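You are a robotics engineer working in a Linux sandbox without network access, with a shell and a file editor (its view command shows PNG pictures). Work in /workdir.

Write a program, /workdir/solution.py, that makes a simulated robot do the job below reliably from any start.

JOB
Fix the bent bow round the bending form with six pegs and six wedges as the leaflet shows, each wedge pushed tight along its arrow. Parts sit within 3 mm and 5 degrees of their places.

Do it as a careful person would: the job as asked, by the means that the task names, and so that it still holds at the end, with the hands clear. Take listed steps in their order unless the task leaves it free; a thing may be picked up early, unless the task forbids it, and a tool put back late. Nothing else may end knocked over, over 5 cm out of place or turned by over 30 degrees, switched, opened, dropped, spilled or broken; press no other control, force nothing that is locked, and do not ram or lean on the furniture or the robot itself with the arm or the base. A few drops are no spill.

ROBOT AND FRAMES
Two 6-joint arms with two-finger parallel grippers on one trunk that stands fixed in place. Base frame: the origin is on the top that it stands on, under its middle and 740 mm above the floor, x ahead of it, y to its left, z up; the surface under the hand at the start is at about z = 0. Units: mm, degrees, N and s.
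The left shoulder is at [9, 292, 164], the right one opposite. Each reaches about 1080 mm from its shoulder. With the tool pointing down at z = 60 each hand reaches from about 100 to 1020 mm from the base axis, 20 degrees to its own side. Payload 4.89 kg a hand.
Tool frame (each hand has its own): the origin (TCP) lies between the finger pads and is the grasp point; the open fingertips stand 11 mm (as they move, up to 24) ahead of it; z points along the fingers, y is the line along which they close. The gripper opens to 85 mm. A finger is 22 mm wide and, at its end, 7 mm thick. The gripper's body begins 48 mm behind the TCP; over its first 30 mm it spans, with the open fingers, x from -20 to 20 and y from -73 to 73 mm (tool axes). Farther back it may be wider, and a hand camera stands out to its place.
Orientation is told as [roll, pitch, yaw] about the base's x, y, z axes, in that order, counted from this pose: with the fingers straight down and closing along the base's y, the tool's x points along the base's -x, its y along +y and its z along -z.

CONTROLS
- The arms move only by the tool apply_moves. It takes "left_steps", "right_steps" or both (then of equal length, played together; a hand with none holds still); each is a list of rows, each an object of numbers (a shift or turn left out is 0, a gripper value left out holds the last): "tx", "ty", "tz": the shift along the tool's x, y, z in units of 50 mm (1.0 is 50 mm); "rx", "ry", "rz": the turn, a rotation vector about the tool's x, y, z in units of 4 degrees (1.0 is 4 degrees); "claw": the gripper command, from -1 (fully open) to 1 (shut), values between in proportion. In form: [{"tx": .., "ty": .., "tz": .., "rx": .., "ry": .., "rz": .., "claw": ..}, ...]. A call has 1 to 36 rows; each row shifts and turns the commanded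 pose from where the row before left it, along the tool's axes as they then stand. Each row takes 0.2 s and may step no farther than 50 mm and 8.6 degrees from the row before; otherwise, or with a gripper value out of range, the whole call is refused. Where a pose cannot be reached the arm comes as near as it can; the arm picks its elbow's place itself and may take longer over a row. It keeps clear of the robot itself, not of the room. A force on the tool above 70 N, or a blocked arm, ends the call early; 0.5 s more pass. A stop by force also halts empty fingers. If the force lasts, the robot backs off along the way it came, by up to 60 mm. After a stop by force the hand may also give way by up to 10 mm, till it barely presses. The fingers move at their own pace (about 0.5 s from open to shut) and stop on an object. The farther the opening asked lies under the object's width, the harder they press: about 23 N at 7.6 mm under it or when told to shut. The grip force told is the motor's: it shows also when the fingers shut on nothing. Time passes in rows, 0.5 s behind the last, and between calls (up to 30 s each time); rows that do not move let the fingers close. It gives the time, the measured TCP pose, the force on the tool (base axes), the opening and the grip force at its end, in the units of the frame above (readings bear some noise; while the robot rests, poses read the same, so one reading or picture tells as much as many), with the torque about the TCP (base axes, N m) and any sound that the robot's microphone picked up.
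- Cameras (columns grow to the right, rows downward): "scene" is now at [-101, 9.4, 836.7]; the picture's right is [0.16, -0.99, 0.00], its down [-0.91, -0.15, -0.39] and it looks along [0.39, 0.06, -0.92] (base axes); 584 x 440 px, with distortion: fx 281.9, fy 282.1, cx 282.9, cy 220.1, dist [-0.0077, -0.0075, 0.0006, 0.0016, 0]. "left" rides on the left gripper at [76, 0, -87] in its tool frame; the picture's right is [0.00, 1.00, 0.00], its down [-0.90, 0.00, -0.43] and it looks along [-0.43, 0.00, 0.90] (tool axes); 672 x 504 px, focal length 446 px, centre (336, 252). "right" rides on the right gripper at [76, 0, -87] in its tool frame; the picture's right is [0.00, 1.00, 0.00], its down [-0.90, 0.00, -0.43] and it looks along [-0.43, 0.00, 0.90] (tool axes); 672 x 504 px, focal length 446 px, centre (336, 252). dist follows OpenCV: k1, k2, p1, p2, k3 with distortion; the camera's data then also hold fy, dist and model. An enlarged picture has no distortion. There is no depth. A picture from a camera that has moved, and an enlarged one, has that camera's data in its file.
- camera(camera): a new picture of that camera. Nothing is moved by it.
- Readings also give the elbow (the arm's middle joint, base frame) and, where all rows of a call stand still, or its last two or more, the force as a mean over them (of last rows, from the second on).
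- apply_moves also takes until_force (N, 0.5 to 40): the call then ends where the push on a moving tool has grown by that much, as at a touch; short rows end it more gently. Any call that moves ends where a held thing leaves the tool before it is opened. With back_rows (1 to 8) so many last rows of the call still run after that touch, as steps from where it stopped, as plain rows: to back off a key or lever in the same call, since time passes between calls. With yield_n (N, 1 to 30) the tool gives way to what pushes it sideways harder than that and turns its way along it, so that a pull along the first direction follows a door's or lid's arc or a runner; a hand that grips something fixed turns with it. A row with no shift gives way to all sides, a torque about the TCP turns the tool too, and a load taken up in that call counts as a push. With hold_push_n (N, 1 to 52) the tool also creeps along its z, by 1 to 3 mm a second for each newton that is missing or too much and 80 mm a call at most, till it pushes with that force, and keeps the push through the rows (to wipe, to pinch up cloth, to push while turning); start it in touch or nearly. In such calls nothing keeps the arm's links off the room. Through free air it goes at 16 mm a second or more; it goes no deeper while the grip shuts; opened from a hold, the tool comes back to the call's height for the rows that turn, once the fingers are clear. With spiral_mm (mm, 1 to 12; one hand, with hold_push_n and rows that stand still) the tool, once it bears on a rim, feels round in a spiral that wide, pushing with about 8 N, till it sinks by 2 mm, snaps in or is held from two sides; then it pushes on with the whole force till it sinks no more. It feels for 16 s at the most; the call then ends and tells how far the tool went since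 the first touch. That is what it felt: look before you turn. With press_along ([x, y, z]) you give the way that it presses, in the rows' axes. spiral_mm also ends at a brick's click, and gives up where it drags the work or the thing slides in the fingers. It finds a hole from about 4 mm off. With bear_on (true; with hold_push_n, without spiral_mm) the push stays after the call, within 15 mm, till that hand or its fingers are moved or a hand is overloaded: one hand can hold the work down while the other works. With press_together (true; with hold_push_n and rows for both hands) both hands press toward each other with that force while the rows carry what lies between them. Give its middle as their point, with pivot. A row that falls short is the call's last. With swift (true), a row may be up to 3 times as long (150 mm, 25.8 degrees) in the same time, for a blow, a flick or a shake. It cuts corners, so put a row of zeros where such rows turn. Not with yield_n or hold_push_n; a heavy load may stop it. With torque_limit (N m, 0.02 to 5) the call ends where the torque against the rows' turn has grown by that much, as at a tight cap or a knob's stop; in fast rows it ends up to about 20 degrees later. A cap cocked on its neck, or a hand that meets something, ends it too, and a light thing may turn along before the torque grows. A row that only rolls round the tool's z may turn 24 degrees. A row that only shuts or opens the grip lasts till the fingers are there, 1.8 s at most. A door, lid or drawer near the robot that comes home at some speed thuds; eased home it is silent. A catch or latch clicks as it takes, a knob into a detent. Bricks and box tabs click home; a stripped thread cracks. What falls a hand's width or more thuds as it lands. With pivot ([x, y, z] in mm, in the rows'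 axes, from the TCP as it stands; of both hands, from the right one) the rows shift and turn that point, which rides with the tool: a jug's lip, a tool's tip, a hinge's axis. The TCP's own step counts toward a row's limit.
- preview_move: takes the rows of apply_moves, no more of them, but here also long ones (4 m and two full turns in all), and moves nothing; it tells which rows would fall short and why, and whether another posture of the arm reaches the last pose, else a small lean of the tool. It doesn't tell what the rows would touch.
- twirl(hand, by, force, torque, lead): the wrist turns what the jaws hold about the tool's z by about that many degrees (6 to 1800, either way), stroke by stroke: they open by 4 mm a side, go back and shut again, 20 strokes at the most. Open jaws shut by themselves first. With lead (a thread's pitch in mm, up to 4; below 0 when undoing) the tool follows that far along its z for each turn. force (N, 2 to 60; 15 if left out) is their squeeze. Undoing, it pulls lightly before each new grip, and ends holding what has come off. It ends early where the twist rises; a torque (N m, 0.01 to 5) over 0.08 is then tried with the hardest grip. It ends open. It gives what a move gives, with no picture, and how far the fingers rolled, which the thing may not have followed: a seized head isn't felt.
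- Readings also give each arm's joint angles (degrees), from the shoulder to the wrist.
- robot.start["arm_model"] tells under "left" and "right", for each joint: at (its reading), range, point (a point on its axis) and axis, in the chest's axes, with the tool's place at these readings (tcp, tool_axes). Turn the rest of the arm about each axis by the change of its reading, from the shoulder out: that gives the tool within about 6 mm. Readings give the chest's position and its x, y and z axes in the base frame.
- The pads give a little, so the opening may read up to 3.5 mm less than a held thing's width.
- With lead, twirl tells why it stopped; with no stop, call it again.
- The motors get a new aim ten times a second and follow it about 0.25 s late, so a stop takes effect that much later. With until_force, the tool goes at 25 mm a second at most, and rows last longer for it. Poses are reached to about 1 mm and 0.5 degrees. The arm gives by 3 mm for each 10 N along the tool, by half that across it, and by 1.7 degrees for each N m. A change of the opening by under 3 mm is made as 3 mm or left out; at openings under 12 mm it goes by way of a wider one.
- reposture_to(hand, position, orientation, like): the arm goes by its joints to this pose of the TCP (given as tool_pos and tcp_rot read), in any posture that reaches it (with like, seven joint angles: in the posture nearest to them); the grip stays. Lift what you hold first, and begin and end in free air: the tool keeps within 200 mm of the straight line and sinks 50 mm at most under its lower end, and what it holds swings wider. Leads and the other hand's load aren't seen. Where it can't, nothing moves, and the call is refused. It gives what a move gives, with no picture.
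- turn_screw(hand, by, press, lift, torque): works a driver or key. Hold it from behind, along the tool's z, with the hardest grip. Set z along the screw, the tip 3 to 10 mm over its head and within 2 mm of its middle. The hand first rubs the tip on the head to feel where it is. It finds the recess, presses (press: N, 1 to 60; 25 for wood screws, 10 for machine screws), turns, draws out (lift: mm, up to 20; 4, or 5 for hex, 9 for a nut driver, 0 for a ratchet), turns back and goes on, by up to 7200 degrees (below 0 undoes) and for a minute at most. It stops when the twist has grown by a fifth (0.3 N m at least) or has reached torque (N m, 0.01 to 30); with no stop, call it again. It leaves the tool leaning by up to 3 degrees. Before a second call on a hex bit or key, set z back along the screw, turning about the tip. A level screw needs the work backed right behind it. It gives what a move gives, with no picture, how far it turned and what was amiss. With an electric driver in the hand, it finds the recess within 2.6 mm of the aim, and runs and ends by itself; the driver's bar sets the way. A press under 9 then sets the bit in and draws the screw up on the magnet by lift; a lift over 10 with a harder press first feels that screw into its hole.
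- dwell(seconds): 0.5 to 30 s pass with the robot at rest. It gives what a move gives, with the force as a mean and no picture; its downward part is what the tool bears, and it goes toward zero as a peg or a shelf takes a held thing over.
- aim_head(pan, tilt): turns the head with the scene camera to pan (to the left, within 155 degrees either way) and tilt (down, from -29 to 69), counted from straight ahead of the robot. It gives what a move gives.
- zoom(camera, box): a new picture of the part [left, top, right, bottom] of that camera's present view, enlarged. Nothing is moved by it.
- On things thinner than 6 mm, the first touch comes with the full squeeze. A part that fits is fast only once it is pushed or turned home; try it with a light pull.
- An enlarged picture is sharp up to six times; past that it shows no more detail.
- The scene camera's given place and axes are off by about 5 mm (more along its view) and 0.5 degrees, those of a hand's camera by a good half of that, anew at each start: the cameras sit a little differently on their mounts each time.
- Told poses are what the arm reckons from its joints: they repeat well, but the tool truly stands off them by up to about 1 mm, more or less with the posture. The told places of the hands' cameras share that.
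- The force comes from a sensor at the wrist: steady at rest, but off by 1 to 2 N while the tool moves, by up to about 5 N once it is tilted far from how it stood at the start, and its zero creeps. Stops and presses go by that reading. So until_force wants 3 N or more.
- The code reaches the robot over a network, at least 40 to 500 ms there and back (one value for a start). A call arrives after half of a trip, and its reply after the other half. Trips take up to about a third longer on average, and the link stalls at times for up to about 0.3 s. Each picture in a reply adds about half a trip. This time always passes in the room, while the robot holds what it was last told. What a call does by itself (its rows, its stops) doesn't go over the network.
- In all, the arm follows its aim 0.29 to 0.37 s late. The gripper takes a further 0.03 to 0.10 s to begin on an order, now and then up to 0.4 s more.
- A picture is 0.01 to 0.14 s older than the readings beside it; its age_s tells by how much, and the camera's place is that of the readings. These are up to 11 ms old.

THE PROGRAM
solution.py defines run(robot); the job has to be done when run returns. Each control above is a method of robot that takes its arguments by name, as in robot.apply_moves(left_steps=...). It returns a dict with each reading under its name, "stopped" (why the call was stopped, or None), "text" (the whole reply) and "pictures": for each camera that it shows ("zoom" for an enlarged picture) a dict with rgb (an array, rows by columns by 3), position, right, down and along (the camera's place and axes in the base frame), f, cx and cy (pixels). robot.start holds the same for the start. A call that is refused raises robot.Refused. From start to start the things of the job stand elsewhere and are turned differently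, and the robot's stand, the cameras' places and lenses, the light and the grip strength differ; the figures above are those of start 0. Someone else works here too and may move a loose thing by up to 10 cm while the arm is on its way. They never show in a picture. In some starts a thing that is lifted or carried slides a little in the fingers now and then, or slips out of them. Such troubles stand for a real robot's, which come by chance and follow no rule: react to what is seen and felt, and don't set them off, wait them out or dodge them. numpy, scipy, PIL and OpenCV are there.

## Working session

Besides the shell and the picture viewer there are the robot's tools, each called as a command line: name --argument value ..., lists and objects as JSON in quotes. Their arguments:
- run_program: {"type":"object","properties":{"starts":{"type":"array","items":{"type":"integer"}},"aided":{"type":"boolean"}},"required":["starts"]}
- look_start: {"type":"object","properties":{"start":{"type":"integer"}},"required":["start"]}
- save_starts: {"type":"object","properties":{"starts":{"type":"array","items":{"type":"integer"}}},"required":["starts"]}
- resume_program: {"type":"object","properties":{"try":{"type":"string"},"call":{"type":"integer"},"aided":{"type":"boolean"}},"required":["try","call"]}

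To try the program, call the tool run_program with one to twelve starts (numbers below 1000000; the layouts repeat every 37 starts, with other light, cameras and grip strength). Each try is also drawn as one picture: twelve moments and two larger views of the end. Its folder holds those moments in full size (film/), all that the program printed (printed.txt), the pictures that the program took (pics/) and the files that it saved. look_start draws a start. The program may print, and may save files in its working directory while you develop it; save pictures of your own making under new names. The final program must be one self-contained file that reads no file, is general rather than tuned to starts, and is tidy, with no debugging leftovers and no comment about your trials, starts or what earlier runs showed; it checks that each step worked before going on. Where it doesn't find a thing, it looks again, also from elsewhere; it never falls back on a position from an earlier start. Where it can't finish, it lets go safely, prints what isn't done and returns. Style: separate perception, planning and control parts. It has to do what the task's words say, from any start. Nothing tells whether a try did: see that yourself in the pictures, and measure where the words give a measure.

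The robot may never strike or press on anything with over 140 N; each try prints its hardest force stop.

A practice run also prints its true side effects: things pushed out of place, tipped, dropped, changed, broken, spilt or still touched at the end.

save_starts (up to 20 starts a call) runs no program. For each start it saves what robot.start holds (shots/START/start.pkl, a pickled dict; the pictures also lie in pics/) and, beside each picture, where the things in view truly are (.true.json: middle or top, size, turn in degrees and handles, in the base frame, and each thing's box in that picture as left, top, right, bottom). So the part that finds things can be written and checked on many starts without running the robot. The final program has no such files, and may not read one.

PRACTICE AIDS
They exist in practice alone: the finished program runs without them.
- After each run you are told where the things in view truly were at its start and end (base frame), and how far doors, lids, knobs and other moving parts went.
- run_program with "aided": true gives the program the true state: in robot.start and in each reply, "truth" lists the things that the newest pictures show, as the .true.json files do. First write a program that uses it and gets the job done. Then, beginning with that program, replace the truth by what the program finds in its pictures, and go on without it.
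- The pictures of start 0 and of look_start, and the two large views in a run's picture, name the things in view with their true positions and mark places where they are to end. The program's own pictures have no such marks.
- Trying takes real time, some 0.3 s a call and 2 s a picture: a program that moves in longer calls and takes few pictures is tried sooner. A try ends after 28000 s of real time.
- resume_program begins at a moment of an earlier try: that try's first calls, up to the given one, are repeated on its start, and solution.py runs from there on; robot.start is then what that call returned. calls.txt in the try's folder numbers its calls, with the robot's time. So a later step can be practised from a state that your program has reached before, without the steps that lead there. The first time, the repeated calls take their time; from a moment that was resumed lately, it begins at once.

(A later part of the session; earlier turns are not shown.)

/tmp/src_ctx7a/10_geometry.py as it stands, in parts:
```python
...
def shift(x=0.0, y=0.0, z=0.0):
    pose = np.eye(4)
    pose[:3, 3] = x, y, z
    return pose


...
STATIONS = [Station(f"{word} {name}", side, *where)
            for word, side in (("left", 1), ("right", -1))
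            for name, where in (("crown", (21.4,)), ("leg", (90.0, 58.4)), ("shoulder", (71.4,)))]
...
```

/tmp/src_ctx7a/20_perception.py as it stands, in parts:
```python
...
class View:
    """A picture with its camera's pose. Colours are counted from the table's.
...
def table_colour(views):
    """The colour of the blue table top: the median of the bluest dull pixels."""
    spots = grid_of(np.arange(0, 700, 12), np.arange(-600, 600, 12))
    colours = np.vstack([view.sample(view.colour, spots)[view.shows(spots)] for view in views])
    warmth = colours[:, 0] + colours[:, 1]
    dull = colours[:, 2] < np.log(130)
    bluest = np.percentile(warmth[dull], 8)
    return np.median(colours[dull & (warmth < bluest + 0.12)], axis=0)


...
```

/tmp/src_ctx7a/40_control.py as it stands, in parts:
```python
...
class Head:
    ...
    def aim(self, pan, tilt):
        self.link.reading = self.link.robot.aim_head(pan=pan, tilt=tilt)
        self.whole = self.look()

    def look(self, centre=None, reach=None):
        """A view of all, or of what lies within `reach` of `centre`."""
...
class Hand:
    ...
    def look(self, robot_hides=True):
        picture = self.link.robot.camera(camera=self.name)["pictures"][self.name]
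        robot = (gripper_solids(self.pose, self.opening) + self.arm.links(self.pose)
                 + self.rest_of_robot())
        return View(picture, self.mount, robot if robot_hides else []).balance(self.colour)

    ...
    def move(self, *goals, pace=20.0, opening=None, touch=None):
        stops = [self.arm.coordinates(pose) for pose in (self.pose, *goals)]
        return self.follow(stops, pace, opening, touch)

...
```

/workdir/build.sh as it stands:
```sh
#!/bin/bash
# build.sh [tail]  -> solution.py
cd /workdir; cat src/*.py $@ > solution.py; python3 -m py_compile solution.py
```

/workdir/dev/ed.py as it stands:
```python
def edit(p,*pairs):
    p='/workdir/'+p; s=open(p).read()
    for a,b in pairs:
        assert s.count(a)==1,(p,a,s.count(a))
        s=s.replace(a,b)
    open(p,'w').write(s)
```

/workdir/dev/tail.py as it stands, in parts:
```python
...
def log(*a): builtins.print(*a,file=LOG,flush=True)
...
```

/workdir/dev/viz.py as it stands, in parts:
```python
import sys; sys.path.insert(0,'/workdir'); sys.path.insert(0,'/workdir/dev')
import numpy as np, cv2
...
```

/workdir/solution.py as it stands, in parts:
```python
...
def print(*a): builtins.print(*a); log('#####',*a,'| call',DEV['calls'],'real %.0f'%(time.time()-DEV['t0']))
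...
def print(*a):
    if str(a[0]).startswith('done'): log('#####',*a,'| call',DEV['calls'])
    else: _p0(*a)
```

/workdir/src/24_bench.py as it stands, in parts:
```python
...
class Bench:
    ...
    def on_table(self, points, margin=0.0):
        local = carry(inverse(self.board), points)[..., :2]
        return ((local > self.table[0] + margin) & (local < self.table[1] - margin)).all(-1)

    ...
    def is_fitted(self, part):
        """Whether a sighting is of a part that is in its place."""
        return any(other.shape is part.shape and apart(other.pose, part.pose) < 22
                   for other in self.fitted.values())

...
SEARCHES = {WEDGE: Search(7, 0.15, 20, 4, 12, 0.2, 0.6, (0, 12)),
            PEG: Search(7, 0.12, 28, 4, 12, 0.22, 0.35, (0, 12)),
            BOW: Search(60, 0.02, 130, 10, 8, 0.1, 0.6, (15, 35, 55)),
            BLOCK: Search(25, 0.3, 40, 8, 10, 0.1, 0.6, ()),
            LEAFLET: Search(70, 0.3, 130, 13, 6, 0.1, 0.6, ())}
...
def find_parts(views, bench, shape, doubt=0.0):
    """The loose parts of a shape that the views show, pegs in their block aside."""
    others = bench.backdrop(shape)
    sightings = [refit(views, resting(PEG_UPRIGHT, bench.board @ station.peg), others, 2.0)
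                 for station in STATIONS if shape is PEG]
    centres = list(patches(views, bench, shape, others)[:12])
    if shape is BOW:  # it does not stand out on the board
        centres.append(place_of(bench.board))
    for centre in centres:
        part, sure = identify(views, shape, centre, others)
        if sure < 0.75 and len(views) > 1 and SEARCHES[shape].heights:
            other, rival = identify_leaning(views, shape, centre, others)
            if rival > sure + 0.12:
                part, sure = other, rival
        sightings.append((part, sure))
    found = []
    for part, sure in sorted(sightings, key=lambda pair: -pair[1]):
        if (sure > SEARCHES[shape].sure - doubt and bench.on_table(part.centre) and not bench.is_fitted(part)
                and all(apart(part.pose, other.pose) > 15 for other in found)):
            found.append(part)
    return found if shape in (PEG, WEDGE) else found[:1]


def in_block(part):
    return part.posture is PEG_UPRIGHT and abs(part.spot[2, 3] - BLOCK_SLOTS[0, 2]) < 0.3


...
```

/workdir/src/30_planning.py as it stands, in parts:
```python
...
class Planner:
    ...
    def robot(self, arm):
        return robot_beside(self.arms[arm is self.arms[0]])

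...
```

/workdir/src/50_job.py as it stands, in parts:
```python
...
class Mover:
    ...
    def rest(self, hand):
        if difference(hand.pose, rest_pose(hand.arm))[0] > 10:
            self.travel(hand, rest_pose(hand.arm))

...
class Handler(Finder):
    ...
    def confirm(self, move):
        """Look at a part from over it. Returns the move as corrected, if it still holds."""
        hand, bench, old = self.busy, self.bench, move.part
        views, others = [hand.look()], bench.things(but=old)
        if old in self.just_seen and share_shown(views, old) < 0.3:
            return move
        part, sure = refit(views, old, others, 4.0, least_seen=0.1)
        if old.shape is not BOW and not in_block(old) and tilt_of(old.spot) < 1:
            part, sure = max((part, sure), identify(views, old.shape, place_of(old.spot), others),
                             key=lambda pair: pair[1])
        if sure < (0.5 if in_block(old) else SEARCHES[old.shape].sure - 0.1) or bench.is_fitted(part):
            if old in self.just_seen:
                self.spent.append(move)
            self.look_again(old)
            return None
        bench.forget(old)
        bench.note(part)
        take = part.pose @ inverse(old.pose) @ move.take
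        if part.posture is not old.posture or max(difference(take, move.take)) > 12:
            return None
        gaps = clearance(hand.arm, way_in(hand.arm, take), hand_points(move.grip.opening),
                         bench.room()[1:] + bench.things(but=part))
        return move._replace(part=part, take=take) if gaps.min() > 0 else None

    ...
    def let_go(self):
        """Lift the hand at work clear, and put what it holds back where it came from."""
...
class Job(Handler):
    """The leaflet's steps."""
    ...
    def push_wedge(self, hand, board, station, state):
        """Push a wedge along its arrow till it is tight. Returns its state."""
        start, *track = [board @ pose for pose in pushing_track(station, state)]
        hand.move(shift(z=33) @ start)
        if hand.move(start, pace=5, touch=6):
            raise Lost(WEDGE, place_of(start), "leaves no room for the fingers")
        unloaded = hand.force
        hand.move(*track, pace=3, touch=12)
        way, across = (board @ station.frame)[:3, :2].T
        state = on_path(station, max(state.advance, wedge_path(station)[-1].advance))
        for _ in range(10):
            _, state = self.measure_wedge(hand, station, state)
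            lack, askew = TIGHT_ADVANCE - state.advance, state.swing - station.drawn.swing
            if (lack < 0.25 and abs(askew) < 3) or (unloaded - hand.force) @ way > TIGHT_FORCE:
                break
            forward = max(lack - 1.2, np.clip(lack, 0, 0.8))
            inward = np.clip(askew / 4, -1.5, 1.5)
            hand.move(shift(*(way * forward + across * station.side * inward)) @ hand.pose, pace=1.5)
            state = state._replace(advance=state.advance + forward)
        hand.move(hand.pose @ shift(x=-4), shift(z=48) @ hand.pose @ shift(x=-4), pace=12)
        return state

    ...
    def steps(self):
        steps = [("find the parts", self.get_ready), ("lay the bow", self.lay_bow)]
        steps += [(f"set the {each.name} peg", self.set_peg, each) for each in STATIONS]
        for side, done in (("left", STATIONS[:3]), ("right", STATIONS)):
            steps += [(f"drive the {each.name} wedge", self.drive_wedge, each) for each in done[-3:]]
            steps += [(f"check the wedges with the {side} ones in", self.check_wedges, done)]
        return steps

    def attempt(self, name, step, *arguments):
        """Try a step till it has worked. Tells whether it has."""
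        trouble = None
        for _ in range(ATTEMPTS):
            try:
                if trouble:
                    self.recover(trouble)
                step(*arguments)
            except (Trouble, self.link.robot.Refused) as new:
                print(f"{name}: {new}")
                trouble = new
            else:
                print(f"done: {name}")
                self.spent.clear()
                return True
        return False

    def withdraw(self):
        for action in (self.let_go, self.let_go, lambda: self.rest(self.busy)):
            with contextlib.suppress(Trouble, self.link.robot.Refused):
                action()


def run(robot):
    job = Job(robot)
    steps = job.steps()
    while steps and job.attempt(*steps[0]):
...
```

```bash
cd /workdir && cat src/30_planning.py; cat dev/tail.py dev/x_drop.py
```

```text
# =============================================================================
# Planning: the arms' reach, clear routes and choices of grip
# =============================================================================

TRUNK = [Rod((0, 0, 0), (-65, 0, 330), 27), Rod((-65, 0, 330), (-110, 0, 900), 27),
         Solid(shift(), circle(np.arange(0, 360, 30)) * 58, 0, 40),
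         Solid(shift(), oblong((-130, -35), (35, 35)), 0, 90),
         Solid(shift(), oblong((-130, -34), (77, 34)), 88, 106)]
MOST_TWIST = 172.0


class Arm:
    """One arm's geometry. All of its methods take tool poses, one or a stack."""

    def __init__(self, model, chest):
        base, shoulder, _, elbow, wrist, bend, flange = np.array(model["point"]) + chest
        across, along = np.array(model["axis"])[[1, 6]]
        self.base, self.side = base, np.sign(base[1])
        self.shoulder_offset = abs((shoulder - base) @ across)
        self.wrist_offset = abs((bend - base) @ across)
        self.upper_arm = np.linalg.norm(np.cross(elbow - shoulder, across))
        self.forearm = np.linalg.norm(np.cross(wrist - elbow, across))
        self.wrist_link = np.linalg.norm(np.cross(flange - bend, along))
        self.hand = abs((model["tcp"] + chest - bend) @ along)

    def posture(self, tools):
        """Whether poses are in reach, the hand's turn, and where the joints are."""
        centre = tools[..., :3, 3] - self.hand * tools[..., :3, 2]
        out = centre - self.base
        radius = np.hypot(out[..., 0], out[..., 1])
        heading = np.degrees(np.arctan2(out[..., 1], out[..., 0])
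                             + self.side * np.arcsin(np.minimum(1, self.wrist_offset / radius)))
        ahead, left = circle(heading), circle(heading + 90)
        link = unit(np.cross(tools[..., :3, 2], left))
        twist = np.degrees(np.arctan2(-(link * tools[..., :3, 1]).sum(-1),
                                      -(link * tools[..., :3, 0]).sum(-1)))
        bend = centre - self.wrist_link * link
        forward, up = ((bend - self.base) * ahead).sum(-1), bend[..., 2] - self.base[2]
        span = np.hypot(forward, up)
        rise = np.arctan2(up, forward) + np.arccos(np.clip(
            (self.upper_arm ** 2 + span ** 2 - self.forearm ** 2) / (2 * self.upper_arm * span),
            -1, 1))
        upper = self.upper_arm * (np.cos(rise)[..., None] * ahead
                                  + np.sin(rise)[..., None] * (0, 0, 1))
        inward = -self.side * left
        shoulder = self.base + self.shoulder_offset * inward
        reached = ((radius > self.wrist_offset + 25) & (np.abs(twist) < MOST_TWIST)
                   & (span > 148) & (span < self.upper_arm + self.forearm - 15))
        return reached, heading + twist, (shoulder, shoulder + upper, self.base + upper,
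                                          bend - self.wrist_offset * inward, bend, centre)

    def links(self, tools):
        """The arm as rods, from its base out."""
        joints = self.posture(tools)[2]
        base = np.broadcast_to(self.base, joints[0].shape)
        chain = (base * (1, 1, 0), base, *joints, tools[..., :3, 3] - 100 * tools[..., :3, 2])
        return [Rod(*ends, radius) for *ends, radius
                in zip(chain, chain[1:], (76, 70, 60, 62, 48, 46, 46, 44))]

    def as_obstacles(self, tool):
        return self.links(tool) + [Solid(tool, oblong((-57, -73), (100, 73)), -125, FINGERTIP)]

    def coordinates(self, tool):
        """A pose as place, lean and yaw, the yaw counted on the way the wrist turns."""
        axis = np.cross((0, 0, -1.0), tool[:3, 2])
        lean = unit(axis) * np.degrees(np.arctan2(np.linalg.norm(axis), -tool[2, 2]))
        yaw = yaw_of(inverse(turn(*lean)) @ tool @ FINGERS_DOWN)
        wound = self.posture(tool)[1]
        return np.r_[place_of(tool), lean[:2], wound + wrap(yaw - wound)]


def track_through(stops, pace, turn_pace):
    """The poses on straight lines between stops, which are given as coordinates."""
    rows = []
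    for a, b in zip(stops, stops[1:]):
        turning = np.linalg.norm((b - a)[3:5]) + abs(b[5] - a[5])
        count = np.ceil(max(np.linalg.norm((b - a)[:3]) / pace, turning / turn_pace, 1))
        rows.extend(np.linspace(a, b, int(count) + 1)[1:])
    rows, track = np.array(rows), np.tile(np.eye(4), (len(rows), 1, 1))
    lean = Rotation.from_rotvec(rows[:, [3, 4, 5]] * (1, 1, 0), degrees=True)
    yaw = Rotation.from_rotvec(rows[:, [3, 4, 5]] * (0, 0, 1), degrees=True)
    track[:, :3, :3], track[:, :3, 3] = (lean * yaw).as_matrix(), rows[:, :3]
    return track @ FINGERS_DOWN


def hand_points(opening, load=None):
    """Points on the hand, and on a part that it holds, in the tool frame."""
    clouds = [] if load is None else [carry(load.pose, load.shape.sparse)]
    for low, high in gripper_boxes(opening) + CAMERA_BOXES:
        spacing = 8 if low[2] > -20 else 22
        points = lattice(*(np.linspace(a, b, int(np.ceil((b - a) / spacing)) + 1)
                           for a, b in zip(low, high)))
        clouds.append(points[(np.isclose(points, low) | np.isclose(points, high)).sum(1) >= 2])
    return np.vstack(clouds)


def clearance(arm, tools, body, obstacles):
    """For each pose, how far the hand and arm stay from the obstacles and each other."""
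    links = arm.links(tools)
    points = body @ tools[:, :3, :3].transpose(0, 2, 1) + tools[:, None, :3, 3]
    shares = np.linspace(0, 1, 5)[:, None, None]
    beads = np.concatenate([rod.start + shares * (rod.end - rod.start) for rod in links[2:]])
    points = np.concatenate([beads.transpose(1, 0, 2), points], axis=1)
    radii = np.r_[np.repeat([rod.radius for rod in links[2:]], len(shares)), np.zeros(len(body))]
    beyond_forearm = slice(3 * len(shares), None)
    gaps = np.full(points.shape[:2], np.inf)
    for rod in links[:3]:
        gaps[:, beyond_forearm] = np.minimum(gaps[:, beyond_forearm],
                                             rod.distance(points[:, beyond_forearm]))
    for obstacle in obstacles:
        low = points[..., 2] - radii < obstacle.top + 30
        gaps[low] = np.minimum(gaps[low], obstacle.distance(points[low]) - obstacle.margin)
    return np.where(arm.posture(tools)[0], (gaps - radii).min(1), -np.inf)


def detours(arm, start, goal):
    """Lists of stops that lead from one pose to another, the likeliest first.

    They go straight, or up and over, or up and on an arc round the arm's base.
    """
    a, b = arm.coordinates(start), arm.coordinates(goal)
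    yield [a, b]
    first, last = (np.degrees(np.arctan2(*(end[:3] - arm.base)[1::-1])) for end in (a, b))
    headings = np.linspace(first, last, 2 + int(abs(last - first) // 25))
    for z in np.arange(min(a[2], b[2]), max(420, a[2] + 1, b[2] + 1), 45):
        over_a, over_b = (np.r_[end[:2], max(z, end[2]), end[3:]] for end in (a, b))
        yield [a, over_a, over_b, b]
        for radius in (400, 320, 500, 600):
            arc = np.linspace(a, b, len(headings))
            arc[:, :3] = arm.base * (1, 1, 0) + radius * circle(headings) + (0, 0, z)
            yield [a, over_a, *arc, over_b, b]


def clear_routes(arm, start, goal, body, obstacles):
    """Routes that keep well off the obstacles, or as far off as their ends do."""
    ends = np.array([start, goal])
    at_ends = np.nan_to_num(clearance(arm, ends, body, obstacles), neginf=0.0)
    tight = []
    for stops in detours(arm, start, goal):
        track = track_through(stops, 16, 6)
        if np.abs(np.diff(arm.posture(track)[1])).max(initial=0) > 90:
            continue
        away = np.linalg.norm(track[:, None, :3, 3] - ends[:, :3, 3], axis=2)
        allowed = (at_ends - 1 + 0.2 * np.maximum(away - 60, 0)).min(1)
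        gaps = clearance(arm, track, body, obstacles)
        if (gaps >= np.minimum(allowed, 14)).all():
            yield stops
        elif (gaps >= np.minimum(allowed, 4)).all():
            tight.append(stops)
    yield from tight


def way_out(tool):
    """The poses by which a hand leaves a grip: up between the jaws, then back along them."""
    closing = tool[:3, 1]
    lifted = shift(*30 * unit((0, 0, 1) - closing * closing[2])) @ tool
    return [lifted, lifted @ shift(z=-55)]


def way_in(arm, tool):
    """The way out of a grip, backward, as a track."""
    stops = [arm.coordinates(pose) for pose in way_out(tool)[::-1] + [tool]]
    return np.concatenate([[way_out(tool)[-1]], track_through(stops, 15, 6)])


def rest_pose(arm):
    """Where a hand waits: off to its own side."""
    x, y, _ = arm.base + 380 * circle(arm.side * 140)
    return hand_down(x, y, 340, arm.side * 120)


def robot_beside(resting_arm):
    """What stands in the way of the other arm."""
    return TRUNK + resting_arm.as_obstacles(rest_pose(resting_arm))


def share_in_view(arm, tool, points, robot):
    """How many of the points the camera of a shut hand would see."""
    camera = tool @ HAND_CAMERA
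    x, y, depth = carry(inverse(camera), points).T
    seen = (np.abs(x) < 0.7 * depth) & (np.abs(y) < 0.52 * depth)
    for solid in gripper_solids(tool, 0) + arm.links(tool) + robot:
        seen &= ~solid.blocks(place_of(camera), points, 1.0)
    return seen.mean()


def overlooks(arm, points, robot, others, room=15):
    """Poses for looking down on some points, with the share of them in view; the best first."""
    centre = points.mean(0)
    facing = np.degrees(np.arctan2(*(centre - arm.base)[1::-1]))
    poses = np.array([hand_down(*(centre - circle(facing + yaw) * back * z)[:2], z, facing + yaw)
                      for yaw in (0, 30, -30, 60, -60, 90, -90, 135, -135, 180)
                      for z in (235, 290) for back in (0.2, 0.5, 0.8)])
    poses = poses[clearance(arm, poses, hand_points(0), robot + others) > room]
    return sorted(((pose, share_in_view(arm, pose, points, robot)) for pose in poses),
                  key=lambda pair: -round(pair[1], 1))


# ---- choosing a grip

Load = namedtuple("Load", "shape pose")
Load.__doc__ = "A part in the hand, with its pose in the tool frame."
Move = namedtuple("Move", "arm part grip take target parked")
Move.__doc__ = """Taking a part with the tool at `take` and bringing it to the pose `target`.
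That is its place on the board, unless it is only `parked` there."""


class Planner:
    """Chooses which part to take, with which arm and by which grip.

    The grips and parking places of the moves in `spent` are not offered again.
    """

    def __init__(self, bench, arms, spent):
        self.bench, self.arms, self.spent = bench, arms, spent

    def robot(self, arm):
        return robot_beside(self.arms[arm is self.arms[0]])

    def is_spent(self, move):
        return any(old.arm is move.arm and max(difference(old.take, move.take)) < 6
                   or old.parked and max(difference(old.target, move.target)) < 6
                   for old in self.spent)

    def takes(self, arm, part, part_grips, but=None, least=0.5):
        """The grips that are free, each with its tool pose and a cost."""
        others = self.bench.room()[1:] + self.bench.things(but or part) + self.robot(arm)
        under = [other for other in others if other.top < part.spot[2, 3] + 1]
        beside = [other for other in others if other not in under]
        for grip, yaw in itertools.product(part_grips, part.posture.alike):
            tool = part.spot @ turn(z=yaw) @ grip.pose
            body = hand_points(grip.opening)
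            if clearance(arm, tool[None], body, [self.bench.top] + under)[0] > 1:
                gap = clearance(arm, way_in(arm, tool), body, beside).min()
                if gap > least:
                    yield grip, tool, 12 * max(0, 10 - gap) + 2 * tilt_of(tool) + grip.width

    def can_give(self, move):
        """Whether the hand can bring the part of a move to its target."""
        load = Load(move.part.shape, inverse(move.take) @ move.part.pose)
        way = way_in(move.arm, move.target @ inverse(load.pose))
        robot = self.robot(move.arm)
        things, room = self.bench.things(move.part), self.bench.room() + robot
        beside_target = room + things if move.parked else room
        empty, laden = hand_points(move.grip.opening), hand_points(move.grip.width, load)
        return (clearance(move.arm, way_in(move.arm, move.take), laden, robot).min() > 1
                and clearance(move.arm, way, empty, beside_target).min() > 1
                and clearance(move.arm, way[:1], laden, room + things)[0] > 1
                and any(clear_routes(move.arm, way_out(move.take)[-1], way[0], laden,
                                     room + things)))

    def free_poses(self, part, posture):
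        """Where a part could be put down: a wedge on the form, the rest on the table."""
        bench, yaws = self.bench, np.arange(0, 360, 30)
        if part.shape is WEDGE:
            yield from (bench.board @ level(0, 0, FORM_TOP, yaw) @ posture.rest for yaw in yaws)
            return
        spots = bench.spots(40).reshape(-1, 3)
        spots = spots[np.argsort(np.linalg.norm(spots - place_of(part.spot), axis=1))]
        others = bench.room()[1:] + bench.things(part) + joined(map(self.robot, self.arms))
        room, used = 25 if part.shape is BOW else 80, []
        for spot in spots[:400]:
            if all(np.linalg.norm(spot - other) > 100 for other in used):
                for pose in (level(*spot, yaw) @ posture.rest for yaw in yaws):
                    points = carry(pose, part.shape.sparse)
                    if (bench.on_table(points, room).all()
                            and all(other.distance(points).min() > room for other in others)):
                        used.append(spot)
                        yield pose

    def parking(self, part, posture, final_grips):
        """Poses to put a part down in, from which it can be taken on with ease."""
        onward = posture.turning if turns_needed(posture) else final_grips[:2]
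        usable = (pose for pose in self.free_poses(part, posture) if any(
            any(self.takes(arm, resting(posture, pose), onward, but=part, least=5))
            for arm in self.arms))
        return [pose @ turn(x=flip) for pose in itertools.islice(usable, 36) for flip in (0, 180)]

    def options(self, part, goals, kind):
        """Moves of one kind for a part, each with a cost."""
        final_grips, turns = [grip for grip, _ in goals], turns_needed(part.posture)
        part_grips, parked = {
            "final": ([] if turns else final_grips, None),
            "turn": (part.posture.turning, POSTURES[part.shape][turns - 1]),
            "shift": (part.posture.shifting, part.posture)}[kind]
        free = [(arm, *take) for arm in self.arms for take in self.takes(arm, part, part_grips)]
        targets = self.parking(part, parked, final_grips) if free and parked else []
        for arm, grip, take, cost in free:
            cost += 0.3 * np.linalg.norm(place_of(part.spot) - arm.base)
            if not parked:
                rank = [each is grip for each in final_grips].index(True)
                targets, cost = goals[rank][1], cost + 25 * rank
            for target in targets:
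                give = target @ inverse(part.pose) @ take
                if give[2, 2] < -0.4 and max(difference(target, part.pose)) > 10:
                    turning = abs(arm.posture(give)[1] - arm.posture(take)[1])
                    yield (cost + 0.1 * turning + 0.1 * apart(give, take),
                           Move(arm, part, grip, take, target, bool(parked)))

    def moves(self, shape, goals, busy_arm):
        """The moves that bring a part of this shape on toward its place, the best first.

        `goals` are pairs of a grip and the poses that it can bring the part to. What
        lies on the board comes first, then what needs no regrasp.
        """
        for on_board, kind in itertools.product((True, False), ("final", "turn", "shift")):
            options = joined(self.options(part, goals, kind) for part in self.bench.all_of(shape)
                             if self.bench.on_board(part.centre) == on_board)
            options.sort(key=lambda option: option[0] + 40 * (option[1].arm is not busy_arm))
            for _, move in options:
                if not self.is_spent(move) and self.can_give(move):
                    yield move


def bow_goals(board):
    """The bow is laid down forward of its seat, leaving room for the inner finger."""
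    return [(grip, [board @ shift(x=26 + abs(angle) / 5) @ BOW_SEAT])
            for angle in (0, 15, -15, 30, -30) for grip in bow_grips(angle)]


def peg_goals(board, station):
    targets = [board @ station.peg @ turn(z=yaw) for yaw in range(0, 360, 30)]
    return [(grip, targets) for grip in PEG_UPRIGHT.shifting[:2]]


def wedge_path(station):
    """The states that a wedge goes through from where it is put down.

    It starts swung out, with room for a finger between it and the bow.
    """
    if station.on_leg:
        states = (0, 2.0, 21), (8, 1.0, 10), (14, 0.8, 4), (20, 0.5, 0), (24, 0.3, 0)
    else:
        states = (1, 1.8, 18), (10, 0.7, 10), (16, 0.3, 5), (21, 0.2, 1), (24, 0.8, -2)
    return [WedgeState(*state) for state in states]


def on_path(station, advance):
    """The state on a wedge's path that has this advance."""
    advances, gaps, swings = np.transpose(wedge_path(station))
    return WedgeState(advance, np.interp(advance, advances, gaps),
                      np.interp(advance, advances, swings))


def can_push(station, state):
    """Whether a wedge lies so that a push takes it between its peg and the bow."""
    _, gap, swing = on_path(station, state.advance)
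    return -8 < state.advance < 35 and abs(state.gap - gap) < 4 and abs(state.swing - swing) < 11


def wedge_goals(board, station):
    target = board @ station.wedge_at(*wedge_path(station)[0])
    return [(wedge_grips(-29, station.side, [station.lean], low=7)[0], [target])]


def behind_wedge(station, state):
    """The shut hand at a wedge's thick end, in the board's frame."""
    outward = -station.side * (7 if station.on_leg else 5)
    lean = np.interp(state.advance, (10, 21), (station.lean, 0))
    top_edge = station.wedge_at(*state) @ shift(-WEDGE_LENGTH / 2, outward, WEDGE.height / 2)
    return (top_edge @ turn(y=lean) @ shift(-FINGER_HALF_WIDTH, 0, FINGERTIP + 5 - WEDGE.height)
            @ turn(x=180))


def on_wedge(station, state):
    """The shut hand on top of a wedge's thick end, in the board's frame."""
    return (station.wedge_at(*state) @ shift(4 - WEDGE_LENGTH / 2, 0, WEDGE.height / 2 + FINGERTIP)
            @ turn(x=180))


def pushing_track(station, state):
    """The shut hand's poses that take a wedge from a state to the end of its path."""
    first = behind_wedge(station, on_path(station, state.advance))
    rear = carry(inverse(first) @ station.wedge_at(*state), WEDGE.sparse)[:, 0].min()
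    onward = [each for each in wedge_path(station) if each.advance > state.advance + 2]
    return [first @ shift(x=rear - FINGER_HALF_WIDTH - room) for room in (4, 0)] + [
        behind_wedge(station, each) for each in onward]


# ---------------- development hooks
import pickle,sys,time,traceback,builtins
np.set_printoptions(suppress=True,precision=2,linewidth=200)
_G=globals(); LOG=open('log.txt','w'); DEV={'calls':0,'truth':[],'n':0,'t0':time.time()}
def log(*a): builtins.print(*a,file=LOG,flush=True)
def print(*a): builtins.print(*a); log('#####',*a,'| call',DEV['calls'],'real %.0f'%(time.time()-DEV['t0']))
def say(p): return f"({p[0,3]:.1f},{p[1,3]:.1f},{p[2,3]:.1f}) yaw {yaw_of(p):.1f} tilt {tilt_of(p):.1f}"
def near(name,p,r=45): return [(t['centre'],t['yaw'],t['tilt']) for t in DEV['truth'] if name in t['name'] and (name=='peg block' or 'block' not in t['name']) and np.hypot(*(np.array(t['centre'][:2])-p[:2,3]))<r]
class Spy:
    def __init__(s,r): s.r=r; s.start=r.start; s.Refused=r.Refused
    def __getattr__(s,k):
        f=getattr(s.r,k)
        def call(**o):
            DEV['calls']+=1; r=f(**o)
            if r.get('truth'): DEV['truth']=r['truth']
            who=sys._getframe(2).f_code.co_name+'<'+sys._getframe(3).f_code.co_name+'<'+sys._getframe(4).f_code.co_name
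            if k=='apply_moves':
                n='left' if 'left_steps' in o else 'right'
                extra=[f'{a}={b}' for a,b in r.items() if a not in('t','text','truth','stopped','pictures','taken') and not a.startswith(('left_','right_','chest','head','stopped in','left joints','right joints'))]
                log(f" {DEV['calls']} t{r['t']} {n[0]} {who} rows {len(o[n+'_steps'])}",r[n+'_tool_pos'],r[n+'_tcp_rot'],'F',r[n+'_ft_force'],'T',r[n+'_ft_torque'],'w',r[n+'_gripper_width'],('STOP '+r['stopped'][:130]) if r['stopped'] else '',*extra)
            elif k=='preview_move':
                if 'short' in r['text']: log(f" {DEV['calls']} preview",r['text'][:40],r['text'][r['text'].find('('):][:90])
            else: log(f" {DEV['calls']} {k} {who}",o)
            return r
        return call
def snap(view,tag,*fits):
    im=np.clip(view.tone**2-4,0,255).astype(np.uint8)
    for shape,pose in fits:
        for u,v in view.pixels(shape.edges(pose,view.eye)[0]):
            if abs(u)<5000 and abs(v)<5000: cv2.circle(im,(int(round(u*8)),int(round(v*8))),4,(0,255,0),-1,cv2.LINE_AA,3)
    cv2.imwrite(f"v{DEV['calls']:03d}_{tag}.jpg",im[...,::-1])
def hook(name,after,owner=None):
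    f=getattr(owner,name) if owner else _G[name]
    def g(*a,**k):
        r=f(*a,**k); after(r,*a,**k); return r
    setattr(owner,name,g) if owner else _G.__setitem__(name,g)
def pname(p): return [k for k,v in _G.items() if v is p][0]
def _fp(r,views,bench,shape,**k):
    log('  find',shape.name,[(pname(p.posture),say(p.spot),near(shape.name,p.pose)) for p in r])
    if r:
        for i,view in enumerate(views): snap(view,shape.name[:5]+str(i),*[(shape,p.pose) for p in r])
hook('find_parts',_fp)
hook('identify',lambda r,view,shape,c,*a: log('   identify',shape.name,c.round(),r[0] and (pname(r[0].posture),say(r[0].spot)),round(r[1],2)))
def _rf(r,views,part,*a,**k):
    if sys._getframe(2).f_code.co_name not in('identify','<listcomp>','find_parts'): log('   refit',part.shape.name,say(r[0].spot),round(r[1],2),near(part.shape.name,r[0].pose,25))
    if 'least_seen' in k: snap(views[0],'hover',(part.shape,r[0].pose))
hook('refit',_rf)
def _rl(r,view,tool,shape,held,others):
    d=inverse(PAD)@r[0]@inverse(held)@PAD
    log('  load',shape.name,'moved',place_of(d),rotation_of(d),round(r[1],2),say(tool@r[0]),near(shape.name,tool@r[0],25)); snap(view,'load',(shape,tool@r[0]))
hook('refit_load',_rl)
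def _rw(r,view,board,st,*a):
    p=board@st.wedge_at(*r[0]); log('  wedge',np.array(r[0]),round(r[1],2),near('wedge',p,25)); snap(view,'wedge',(WEDGE,p),(ARROW_HEAD,board@st.arrow))
hook('read_wedge',_rw)
hook('board_at_arrow',lambda r,v,b,*a: log('  arrow',(r-b)[:2,3]))
hook('calibrate',lambda r,*a,**k: log('  CAL',place_of(r[0]),rotation_of(r[0]),say(r[1])))
hook('read_bow',lambda r,*a: log('  bow',say(r[0]),round(r[1],2)))
hook('find_table',lambda r,*a: log('  table',r))
hook('approach',lambda r,*a: log('  MOVE',pname(r.part.posture),say(r.part.spot),'take',say(r.take@FINGERS_DOWN),'target',say(r.target),'parked',r.parked,'w',round(r.grip.width)),Handler)
class _P(pickle.Pickler):
    def persistent_id(s,o):
        if isinstance(o,(Shape,Posture)): return pname(o)
        if isinstance(o,Station): return STATIONS.index(o)+1000
        if isinstance(o,Link): return 'link'
        if isinstance(o,type) and _G.get(o.__name__) is o: return o.__name__
class _U(pickle.Unpickler):
    def persistent_load(s,k): return s.link if k=='link' else STATIONS[k-1000] if isinstance(k,int) else _G[k]
def _save(job,name):
    st=dict(job.__dict__,spent=[],just_seen=[],refuted=[]); st['head']=(job.head.mount,job.head.colour); st['busy']=job.hands.index(job.busy)
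    part=lambda p:(p.posture,p.spot)
    st['hands']=[(h.mount,h.colour,h.board,h.load and tuple(h.load)) for h in job.hands]
    b=job.bench; st['bench']=b and (b.board,b.table,[part(p) for p in b.loose],{k:part(p) for k,p in b.fitted.items()})
    with open(f"state_{DEV['calls']}.pkl",'wb') as f: _P(f).dump((name,st))
def load_state(robot,path,start):
    s0=pickle.load(open(f'/workdir/shots/{start%37}/start.pkl','rb'))
    robot.start=dict(robot.start,arm_model=s0['arm_model'],pictures=s0['pictures'])
    for k,v in s0.items(): robot.start.setdefault(k,v)
    job=Job(robot); u=_U(open(path,'rb')); u.link=job.link; name,st=u.load()
    job.head.mount,job.head.colour=st.pop('head'); job.busy=job.hands[st.pop('busy')]
    for h,v in zip(job.hands,st.pop('hands')): h.mount,h.colour,h.board,h.load=*v[:3],v[3] and Load(*v[3])
    b=st.pop('bench'); job.bench=Bench(*b[:2]); job.bench.loose=[Part(*p) for p in b[2]]; job.bench.fitted={k:Part(*p) for k,p in b[3].items()}
    job.__dict__.update(st); DEV['calls']=int(path.split('_')[-1][:-4])
    return job,name
hook('attempt',lambda r,job,name,*a: _save(job,name),Job)
_run=run
def main(robot): _run(robot)
def run(robot):
    try: main(Spy(robot))
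    except Exception as e: log(traceback.format_exc()); print('CRASH',repr(e)[:200])

# ---------------- practice only: open the fingers in mid-carry
import random
DROP={'left':None,'p':{'bow':0.6,'peg':0.5,'wedge':0.4},'rows':(3,26),'done':False,'rng':None}
ATTEMPTS=5
_play0=Hand._play
def _play1(self,rows,**o):
    if DROP['rng'] is None: DROP['rng']=random.Random(int(sum(self.link.robot.start['left_tool_pos'])*10)+DROP.get('seed',0))
    if not self.load or o: 
        if not self.load: DROP['left']=None; DROP['armed']=False
        return _play0(self,rows,**o)
    if not DROP.get('armed'):
        DROP['armed']=True; rng=DROP['rng']
        if not DROP['done'] and rng.random()<DROP['p'][self.load.shape.name]: DROP['left']=rng.randint(*DROP['rows'])
    k=DROP['left']
    if k is None: return _play0(self,rows,**o)
    if k>=len(rows):
        DROP['left']-=len(rows); return _play0(self,rows,**o)
    rows=[dict(r) for r in rows[:k+4]][:36]; rows[min(k,len(rows)-1)]['claw']=claw_for(self.opening+9)
    R=self.link.robot; key=f'{self.name}_steps'
    R.apply_moves(**{key:rows}); R.apply_moves(**{key:[STILL]*3}); self.link.reading=R.apply_moves(**{key:[{'claw':1.0},STILL]})
    DROP['left']=None; DROP['done']=True; DROP['armed']=False
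    if self.opening>3: log('DROP failed'); return None
    (shape,held),self.load=self.load,None
    log('DROP',shape.name,say(self.pose@held))
    raise Lost(shape,carry(self.pose@held,shape.centre),'was let fall')
Hand._play=_play1
def _lf(r,job,shape,point):
    log('  TRUTH',[(t['centre'],t['yaw'],t['tilt']) for t in DEV['truth'] if shape.name in t['name'] and 'block' not in t['name'] and not (t['tilt']<2 and t['centre'][2] in (39,40,41) and shape is not BOW)])
hook('look_for',_lf,Finder)
def main(robot):
    job=Job(robot); bad=0
    for step in job.steps():
        DROP['done']=False
        if not job.attempt(*step):
            print('FAILED',step[0]); bad+=1
            if bad>1 or 'bow' in step[0] or 'find' in step[0] or 'peg' in step[0]: break
    job.withdraw()
_p0=print
def print(*a):
    if str(a[0]).startswith('done'): log('#####',*a,'| call',DEV['calls'])
    else: _p0(*a)
```

```bash
cd /workdir && cp -r src /tmp/src_ctx8a && cat dev/ed.py && ./build.sh && awk 'length>100{print FILENAME":"FNR": "length}' src/*.py; python3 - <<'E'
import ast,re,collections
src=open('/workdir/solution.py').read(); t=ast.parse(src)
defs=[]
for n in ast.walk(t):
    if isinstance(n,(ast.FunctionDef,ast.ClassDef)): defs.append(n.name)
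for n in t.body:
    if isinstance(n,ast.Assign):
        for x in n.targets:
            for y in ast.walk(x):
                if isinstance(y,ast.Name): defs.append(y.id)
use=collections.Counter()
for n in ast.walk(t):
    if isinstance(n,ast.Name) and isinstance(n.ctx,ast.Load): use[n.id]+=1
    if isinstance(n,ast.Attribute) and isinstance(n.ctx,ast.Load): use[n.attr]+=1
print('unused',[d for d in defs if not use[d]])
st={n.attr for n in ast.walk(t) if isinstance(n,ast.Attribute) and isinstance(n.ctx,ast.Store)}
print('attrs',[a for a in st if not use[a]])
for f in ast.walk(t):
    if isinstance(f,ast.FunctionDef):
        loads={n.id for n in ast.walk(f) if isinstance(n,ast.Name) and isinstance(n.ctx,ast.Load)}
        stores={n.id for n in ast.walk(f) if isinstance(n,ast.Name) and isinstance(n.ctx,ast.Store)}|{a.arg for a in f.args.args}
        u=stores-loads-{'_','self'}
        if u: print(f.name,u)
E
```

```text
def edit(p,*pairs):
    p='/workdir/'+p; s=open(p).read()
    for a,b in pairs:
        assert s.count(a)==1,(p,a,s.count(a))
        s=s.replace(a,b)
    open(p,'w').write(s)
src/24_bench.py:201: 109
src/50_job.py:225: 102
src/50_job.py:515: 101
src/50_job.py:539: 101
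unused ['run']
attrs ['__doc__']
sweep {'row'}
```

```bash
cd /workdir && python3 - <<'E'
import sys; sys.path.insert(0,'/workdir/dev')
from ed import edit
edit('src/20_perception.py',
('''    dull = colours[:, 2] < np.log(130)
''','''    dull = colours[:, 2] <= max(np.log(130), np.percentile(colours[:, 2], 10))
'''))
edit('src/24_bench.py',
('''        if (sure > SEARCHES[shape].sure - doubt and bench.on_table(part.centre) and not bench.is_fitted(part)
''','''        if (sure > SEARCHES[shape].sure - doubt and bench.on_table(part.centre)
                and not bench.is_fitted(part)
'''),
('''    """The loose parts of a shape that the views show, pegs in their block aside."""
''','''    """The loose parts of a shape that the views show, pegs in their block aside.

    With some `doubt` it also gives those that are worth a closer look.
    """
'''))
edit('src/40_control.py',
('''        self.whole = self.look()
''','''        self.whole = View(self.link.robot.camera(camera="scene")["pictures"]["scene"], self.mount)
'''))
edit('src/50_job.py',
('''        if sure < (0.5 if in_block(old) else SEARCHES[old.shape].sure - 0.1) or bench.is_fitted(part):
''','''        enough = 0.5 if in_block(old) else SEARCHES[old.shape].sure - 0.1
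        if sure < enough or bench.is_fitted(part):
'''),
('''            hand.move(shift(*(way * forward + across * station.side * inward)) @ hand.pose, pace=1.5)
''','''            nudge = way * forward + across * station.side * inward
            hand.move(shift(*nudge) @ hand.pose, pace=1.5)
'''),
('''        for side, done in (("left", STATIONS[:3]), ("right", STATIONS)):
            steps += [(f"drive the {each.name} wedge", self.drive_wedge, each) for each in done[-3:]]
            steps += [(f"check the wedges with the {side} ones in", self.check_wedges, done)]
''','''        left, right = STATIONS[:3], STATIONS[3:]
        for side, checked, words in ((left, left, "the left"), (right, STATIONS, "all")):
            steps += [(f"drive the {each.name} wedge", self.drive_wedge, each) for each in side]
            steps += [(f"check {words} wedges", self.check_wedges, checked)]
'''),
('''            except (Trouble, self.link.robot.Refused) as new:
''','''            except Exception as new:  # whatever it is, the hands have to end free and clear
'''),
('''    def withdraw(self):
        for action in (self.let_go, self.let_go, lambda: self.rest(self.busy)):
            with contextlib.suppress(Trouble, self.link.robot.Refused):
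                action()
''','''    def withdraw(self):
        """Leave both hands empty and off to the sides."""
        for _ in range(3):
            try:
                self.let_go()
                return self.rest(self.busy)
            except Exception as trouble:
                print(f"withdraw: {trouble}")
'''))
edit('dev/tail.py',
('''def print(*a): builtins.print(*a); log(''','''def print(*a):
    if sys.exc_info()[0] and not issubclass(sys.exc_info()[0],Trouble): builtins.print('ODD ERROR',repr(sys.exc_info()[1])[:150]); log(traceback.format_exc())
    builtins.print(*a); log('''))
E
cat > dev/x_aim.py <<'E'

# ---------------- practice only: begin with the head turned away
def main(robot):
    r=robot.aim_head(pan=70,tilt=20); c=robot.camera(camera='scene')
    robot.start=dict(robot.start,pictures=dict(robot.start['pictures'],scene=c['pictures']['scene']))
    job=Job(robot)
    for step in job.steps()[:3]:
        if not job.attempt(*step): break
    job.withdraw()
E
./build.sh dev/tail.py dev/x_aim.py && echo ok
```

```text
ok
```

run_program --starts '[1]' --aided true

```text
start 1: the program ran to its end; ended at 289 s after 124 calls; force stops 0; side effects: none; picture: runs/030_start1/film.png
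truly, at the start (base frame, mm): bent oak bow middle [340.0, 397.0, 10.0], turned 170.0 degrees; walnut peg middle [416.0, -170.0, 40.0], turned -91.0 degrees; cherry wedge middle [400.0, -449.0, 11.0], turned -17.0 degrees; walnut peg middle [415.0, -220.0, 40.0], turned -91.0 degrees; cherry wedge middle [524.0, -440.0, 11.0], turned 159.0 degrees; walnut peg middle [414.0, -270.0, 40.0], turned -91.0 degrees; cherry wedge middle [282.0, -297.0, 11.0], turned 27.0 degrees; walnut peg middle [466.0, -171.0, 40.0], turned -91.0 degrees; cherry wedge middle [327.0, -211.0, 11.0], turned -129.0 degrees; walnut peg middle [465.0, -221.0, 40.0], turned -91.0 degrees; cherry wedge middle [181.0, -231.0, 11.0], turned 83.0 degrees; walnut peg middle [464.0, -271.0, 40.0], turned -91.0 degrees; cherry wedge middle [257.0, -201.0, 11.0], turned -90.0 degrees; leaflet middle [643.0, 61.0, 133.0], turned -90.0 degrees; peg block middle [440.0, -221.0, 13.0], turned -91.0 degrees
truly, at the end (base frame, mm): bent oak bow middle [361.0, 45.0, 40.0], turned -90.0 degrees; walnut peg middle [416.0, -170.0, 40.0], turned -91.0 degrees; cherry wedge middle [400.0, -449.0, 11.0], turned -17.0 degrees; walnut peg middle [415.0, -220.0, 40.0], turned -91.0 degrees; cherry wedge middle [524.0, -440.0, 11.0], turned 159.0 degrees; walnut peg middle [476.0, 94.0, 39.0], turned -90.0 degrees; cherry wedge middle [282.0, -297.0, 11.0], turned 27.0 degrees; walnut peg middle [466.0, -171.0, 40.0], turned -91.0 degrees; cherry wedge middle [327.0, -211.0, 11.0], turned -129.0 degrees; walnut peg middle [465.0, -221.0, 40.0], turned -91.0 degrees; cherry wedge middle [181.0, -231.0, 11.0], turned 83.0 degrees; walnut peg middle [464.0, -271.0, 40.0], turned -91.0 degrees; cherry wedge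 middle [257.0, -201.0, 11.0], turned -90.0 degrees
done: find the parts
done: lay the bow
done: set the left crown peg
```

```bash
cd /workdir; ./build.sh dev/tail.py dev/x_drop.py
```

```text
(no output)
```

run_program --starts '[12,13,24]' --aided true

```text
start 12: the program ran to its end; ended at 1758 s after 857 calls; force stops 0; side effects: none; picture: runs/031_start12/film.png
truly, at the start (base frame, mm): bent oak bow middle [335.0, 451.0, 10.0], turned 155.0 degrees; walnut peg middle [426.0, -202.0, 40.0], turned -111.0 degrees; walnut peg middle [408.0, -248.0, 40.0], turned -111.0 degrees; cherry wedge middle [255.0, -300.0, 11.0], turned -9.0 degrees; walnut peg middle [390.0, -295.0, 40.0], turned -111.0 degrees; cherry wedge middle [260.0, -419.0, 11.0], turned 2.0 degrees; walnut peg middle [472.0, -220.0, 40.0], turned -111.0 degrees; cherry wedge middle [400.0, -388.0, 11.0], turned 137.0 degrees; walnut peg middle [455.0, -266.0, 40.0], turned -111.0 degrees; walnut peg middle [437.0, -313.0, 40.0], turned -111.0 degrees; cherry wedge middle [594.0, -271.0, 11.0], turned 24.0 degrees; peg block middle [431.0, -257.0, 13.0], turned -111.0 degrees; leaflet middle [622.0, 16.0, 133.0], turned -89.0 degrees
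truly, at the end (base frame, mm): bent oak bow middle [361.0, 45.0, 40.0], turned -90.0 degrees; walnut peg middle [394.0, 171.0, 39.0], turned -134.0 degrees; cherry wedge middle [391.0, -68.0, 41.0], turned -166.0 degrees; walnut peg middle [294.0, 178.0, 39.0], turned -135.0 degrees; cherry wedge middle [464.0, 3.0, 41.0], turned -118.0 degrees; walnut peg middle [476.0, 94.0, 39.0], turned -122.0 degrees; cherry wedge middle [464.0, 88.0, 41.0], turned 118.0 degrees; walnut peg middle [476.0, -3.0, 39.0], turned -117.0 degrees; cherry wedge middle [295.0, 165.0, 41.0], turned -173.0 degrees; walnut peg middle [294.0, -88.0, 39.0], turned -59.0 degrees; cherry wedge middle [295.0, -74.0, 41.0], turned 173.0 degrees; walnut peg middle [394.0, -81.0, 39.0], turned -58.0 degrees; cherry wedge middle [392.0, 158.0, 41.0], turned 168.0 degrees
set the left leg peg: the peg was let fall
set the left shoulder peg: the peg was let fall
set the right crown peg: the peg was let fall
set the right leg peg: the peg was let fall
set the right shoulder peg: the peg was let fall
set the right shoulder peg: the left hand finds no clear way
drive the left leg wedge: the wedge was let fall
drive the right crown wedge: the wedge was let fall
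drive the right shoulder wedge: the wedge was let fall

start 13: the program ran to its end; ended at 1197 s after 638 calls; force stops 0; side effects: none; picture: runs/031_start13/film.png
truly, at the start (base frame, mm): bent oak bow middle [288.0, 401.0, 10.0], turned 123.0 degrees; walnut peg middle [489.0, -212.0, 40.0], turned -88.0 degrees; cherry wedge middle [286.0, -208.0, 11.0], turned 54.0 degrees; walnut peg middle [491.0, -262.0, 40.0], turned -88.0 degrees; walnut peg middle [493.0, -312.0, 40.0], turned -88.0 degrees; cherry wedge middle [363.0, -350.0, 11.0], turned 155.0 degrees; walnut peg middle [539.0, -210.0, 40.0], turned -88.0 degrees; cherry wedge middle [188.0, -182.0, 11.0], turned -88.0 degrees; walnut peg middle [541.0, -260.0, 40.0], turned -88.0 degrees; cherry wedge middle [197.0, -271.0, 11.0], turned -44.0 degrees; walnut peg middle [543.0, -310.0, 40.0], turned -88.0 degrees; cherry wedge middle [376.0, -223.0, 11.0], turned -159.0 degrees; leaflet middle [620.0, 56.0, 133.0], turned -89.0 degrees; peg block middle [516.0, -261.0, 13.0], turned -88.0 degrees
truly, at the end (base frame, mm): bent oak bow middle [361.0, 45.0, 40.0], turned -90.0 degrees; walnut peg middle [294.0, 178.0, 39.0], turned -96.0 degrees; cherry wedge middle [392.0, 158.0, 41.0], turned 167.0 degrees; walnut peg middle [476.0, 94.0, 39.0], turned -93.0 degrees; cherry wedge middle [391.0, -68.0, 41.0], turned -167.0 degrees; walnut peg middle [394.0, 171.0, 39.0], turned -94.0 degrees; cherry wedge middle [464.0, 87.0, 41.0], turned 118.0 degrees; walnut peg middle [476.0, -3.0, 39.0], turned -87.0 degrees; cherry wedge middle [295.0, -74.0, 41.0], turned 173.0 degrees; walnut peg middle [294.0, -88.0, 39.0], turned -75.0 degrees; cherry wedge middle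 [464.0, 3.0, 41.0], turned -117.0 degrees; walnut peg middle [394.0, -81.0, 39.0], turned -2.0 degrees; cherry wedge middle [296.0, 165.0, 41.0], turned -173.0 degrees
lay the bow: the bow was let fall
set the right leg peg: the peg was let fall
drive the left leg wedge: the wedge was let fall
drive the right leg wedge: the wedge was let fall

start 24: the program ran to its end; ended at 1670 s after 800 calls; force stops 0; side effects: none; picture: runs/031_start24/film.png
truly, at the start (base frame, mm): bent oak bow middle [249.0, 371.0, 10.0], turned 100.0 degrees; walnut peg middle [427.0, -255.0, 40.0], turned -101.0 degrees; cherry wedge middle [192.0, -141.0, 11.0], turned 94.0 degrees; walnut peg middle [418.0, -304.0, 40.0], turned -101.0 degrees; walnut peg middle [408.0, -353.0, 40.0], turned -101.0 degrees; cherry wedge middle [360.0, -459.0, 11.0], turned -59.0 degrees; walnut peg middle [476.0, -265.0, 40.0], turned -101.0 degrees; cherry wedge middle [255.0, -223.0, 11.0], turned -51.0 degrees; walnut peg middle [467.0, -314.0, 40.0], turned -101.0 degrees; walnut peg middle [457.0, -363.0, 40.0], turned -101.0 degrees; cherry wedge middle [140.0, -283.0, 11.0], turned 6.0 degrees; leaflet middle [649.0, -25.0, 133.0], turned -91.0 degrees; peg block middle [442.0, -309.0, 13.0], turned -101.0 degrees
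truly, at the end (base frame, mm): bent oak bow middle [361.0, -5.0, 40.0], turned -90.0 degrees; walnut peg middle [394.0, 121.0, 39.0], turned -93.0 degrees; cherry wedge middle [296.0, 115.0, 41.0], turned -173.0 degrees; walnut peg middle [294.0, 128.0, 39.0], turned -104.0 degrees; cherry wedge middle [391.0, -118.0, 41.0], turned -169.0 degrees; walnut peg middle [294.0, -138.0, 39.0], turned 122.0 degrees; cherry wedge middle [464.0, 37.0, 41.0], turned 118.0 degrees; walnut peg middle [476.0, -53.0, 39.0], turned -89.0 degrees; cherry wedge middle [392.0, 108.0, 41.0], turned 169.0 degrees; walnut peg middle [394.0, -131.0, 39.0], turned -63.0 degrees; cherry wedge middle [464.0, -47.0, 41.0], turned -118.0 degrees; walnut peg middle [476.0, 44.0, 39.0], turned -95.0 degrees; cherry wedge middle [295.0, -124.0, 41.0], turned 173.0 degrees
set the left crown peg: the peg was let fall
set the left leg peg: the peg was let fall
set the left shoulder peg: the peg was let fall
set the right crown peg: the peg was let fall
set the right leg peg: the peg was let fall
set the right shoulder peg: the peg was let fall
drive the left shoulder wedge: the wedge was let fall
drive the right crown wedge: the wedge was let fall
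drive the right shoulder wedge: the wedge was let fall
```

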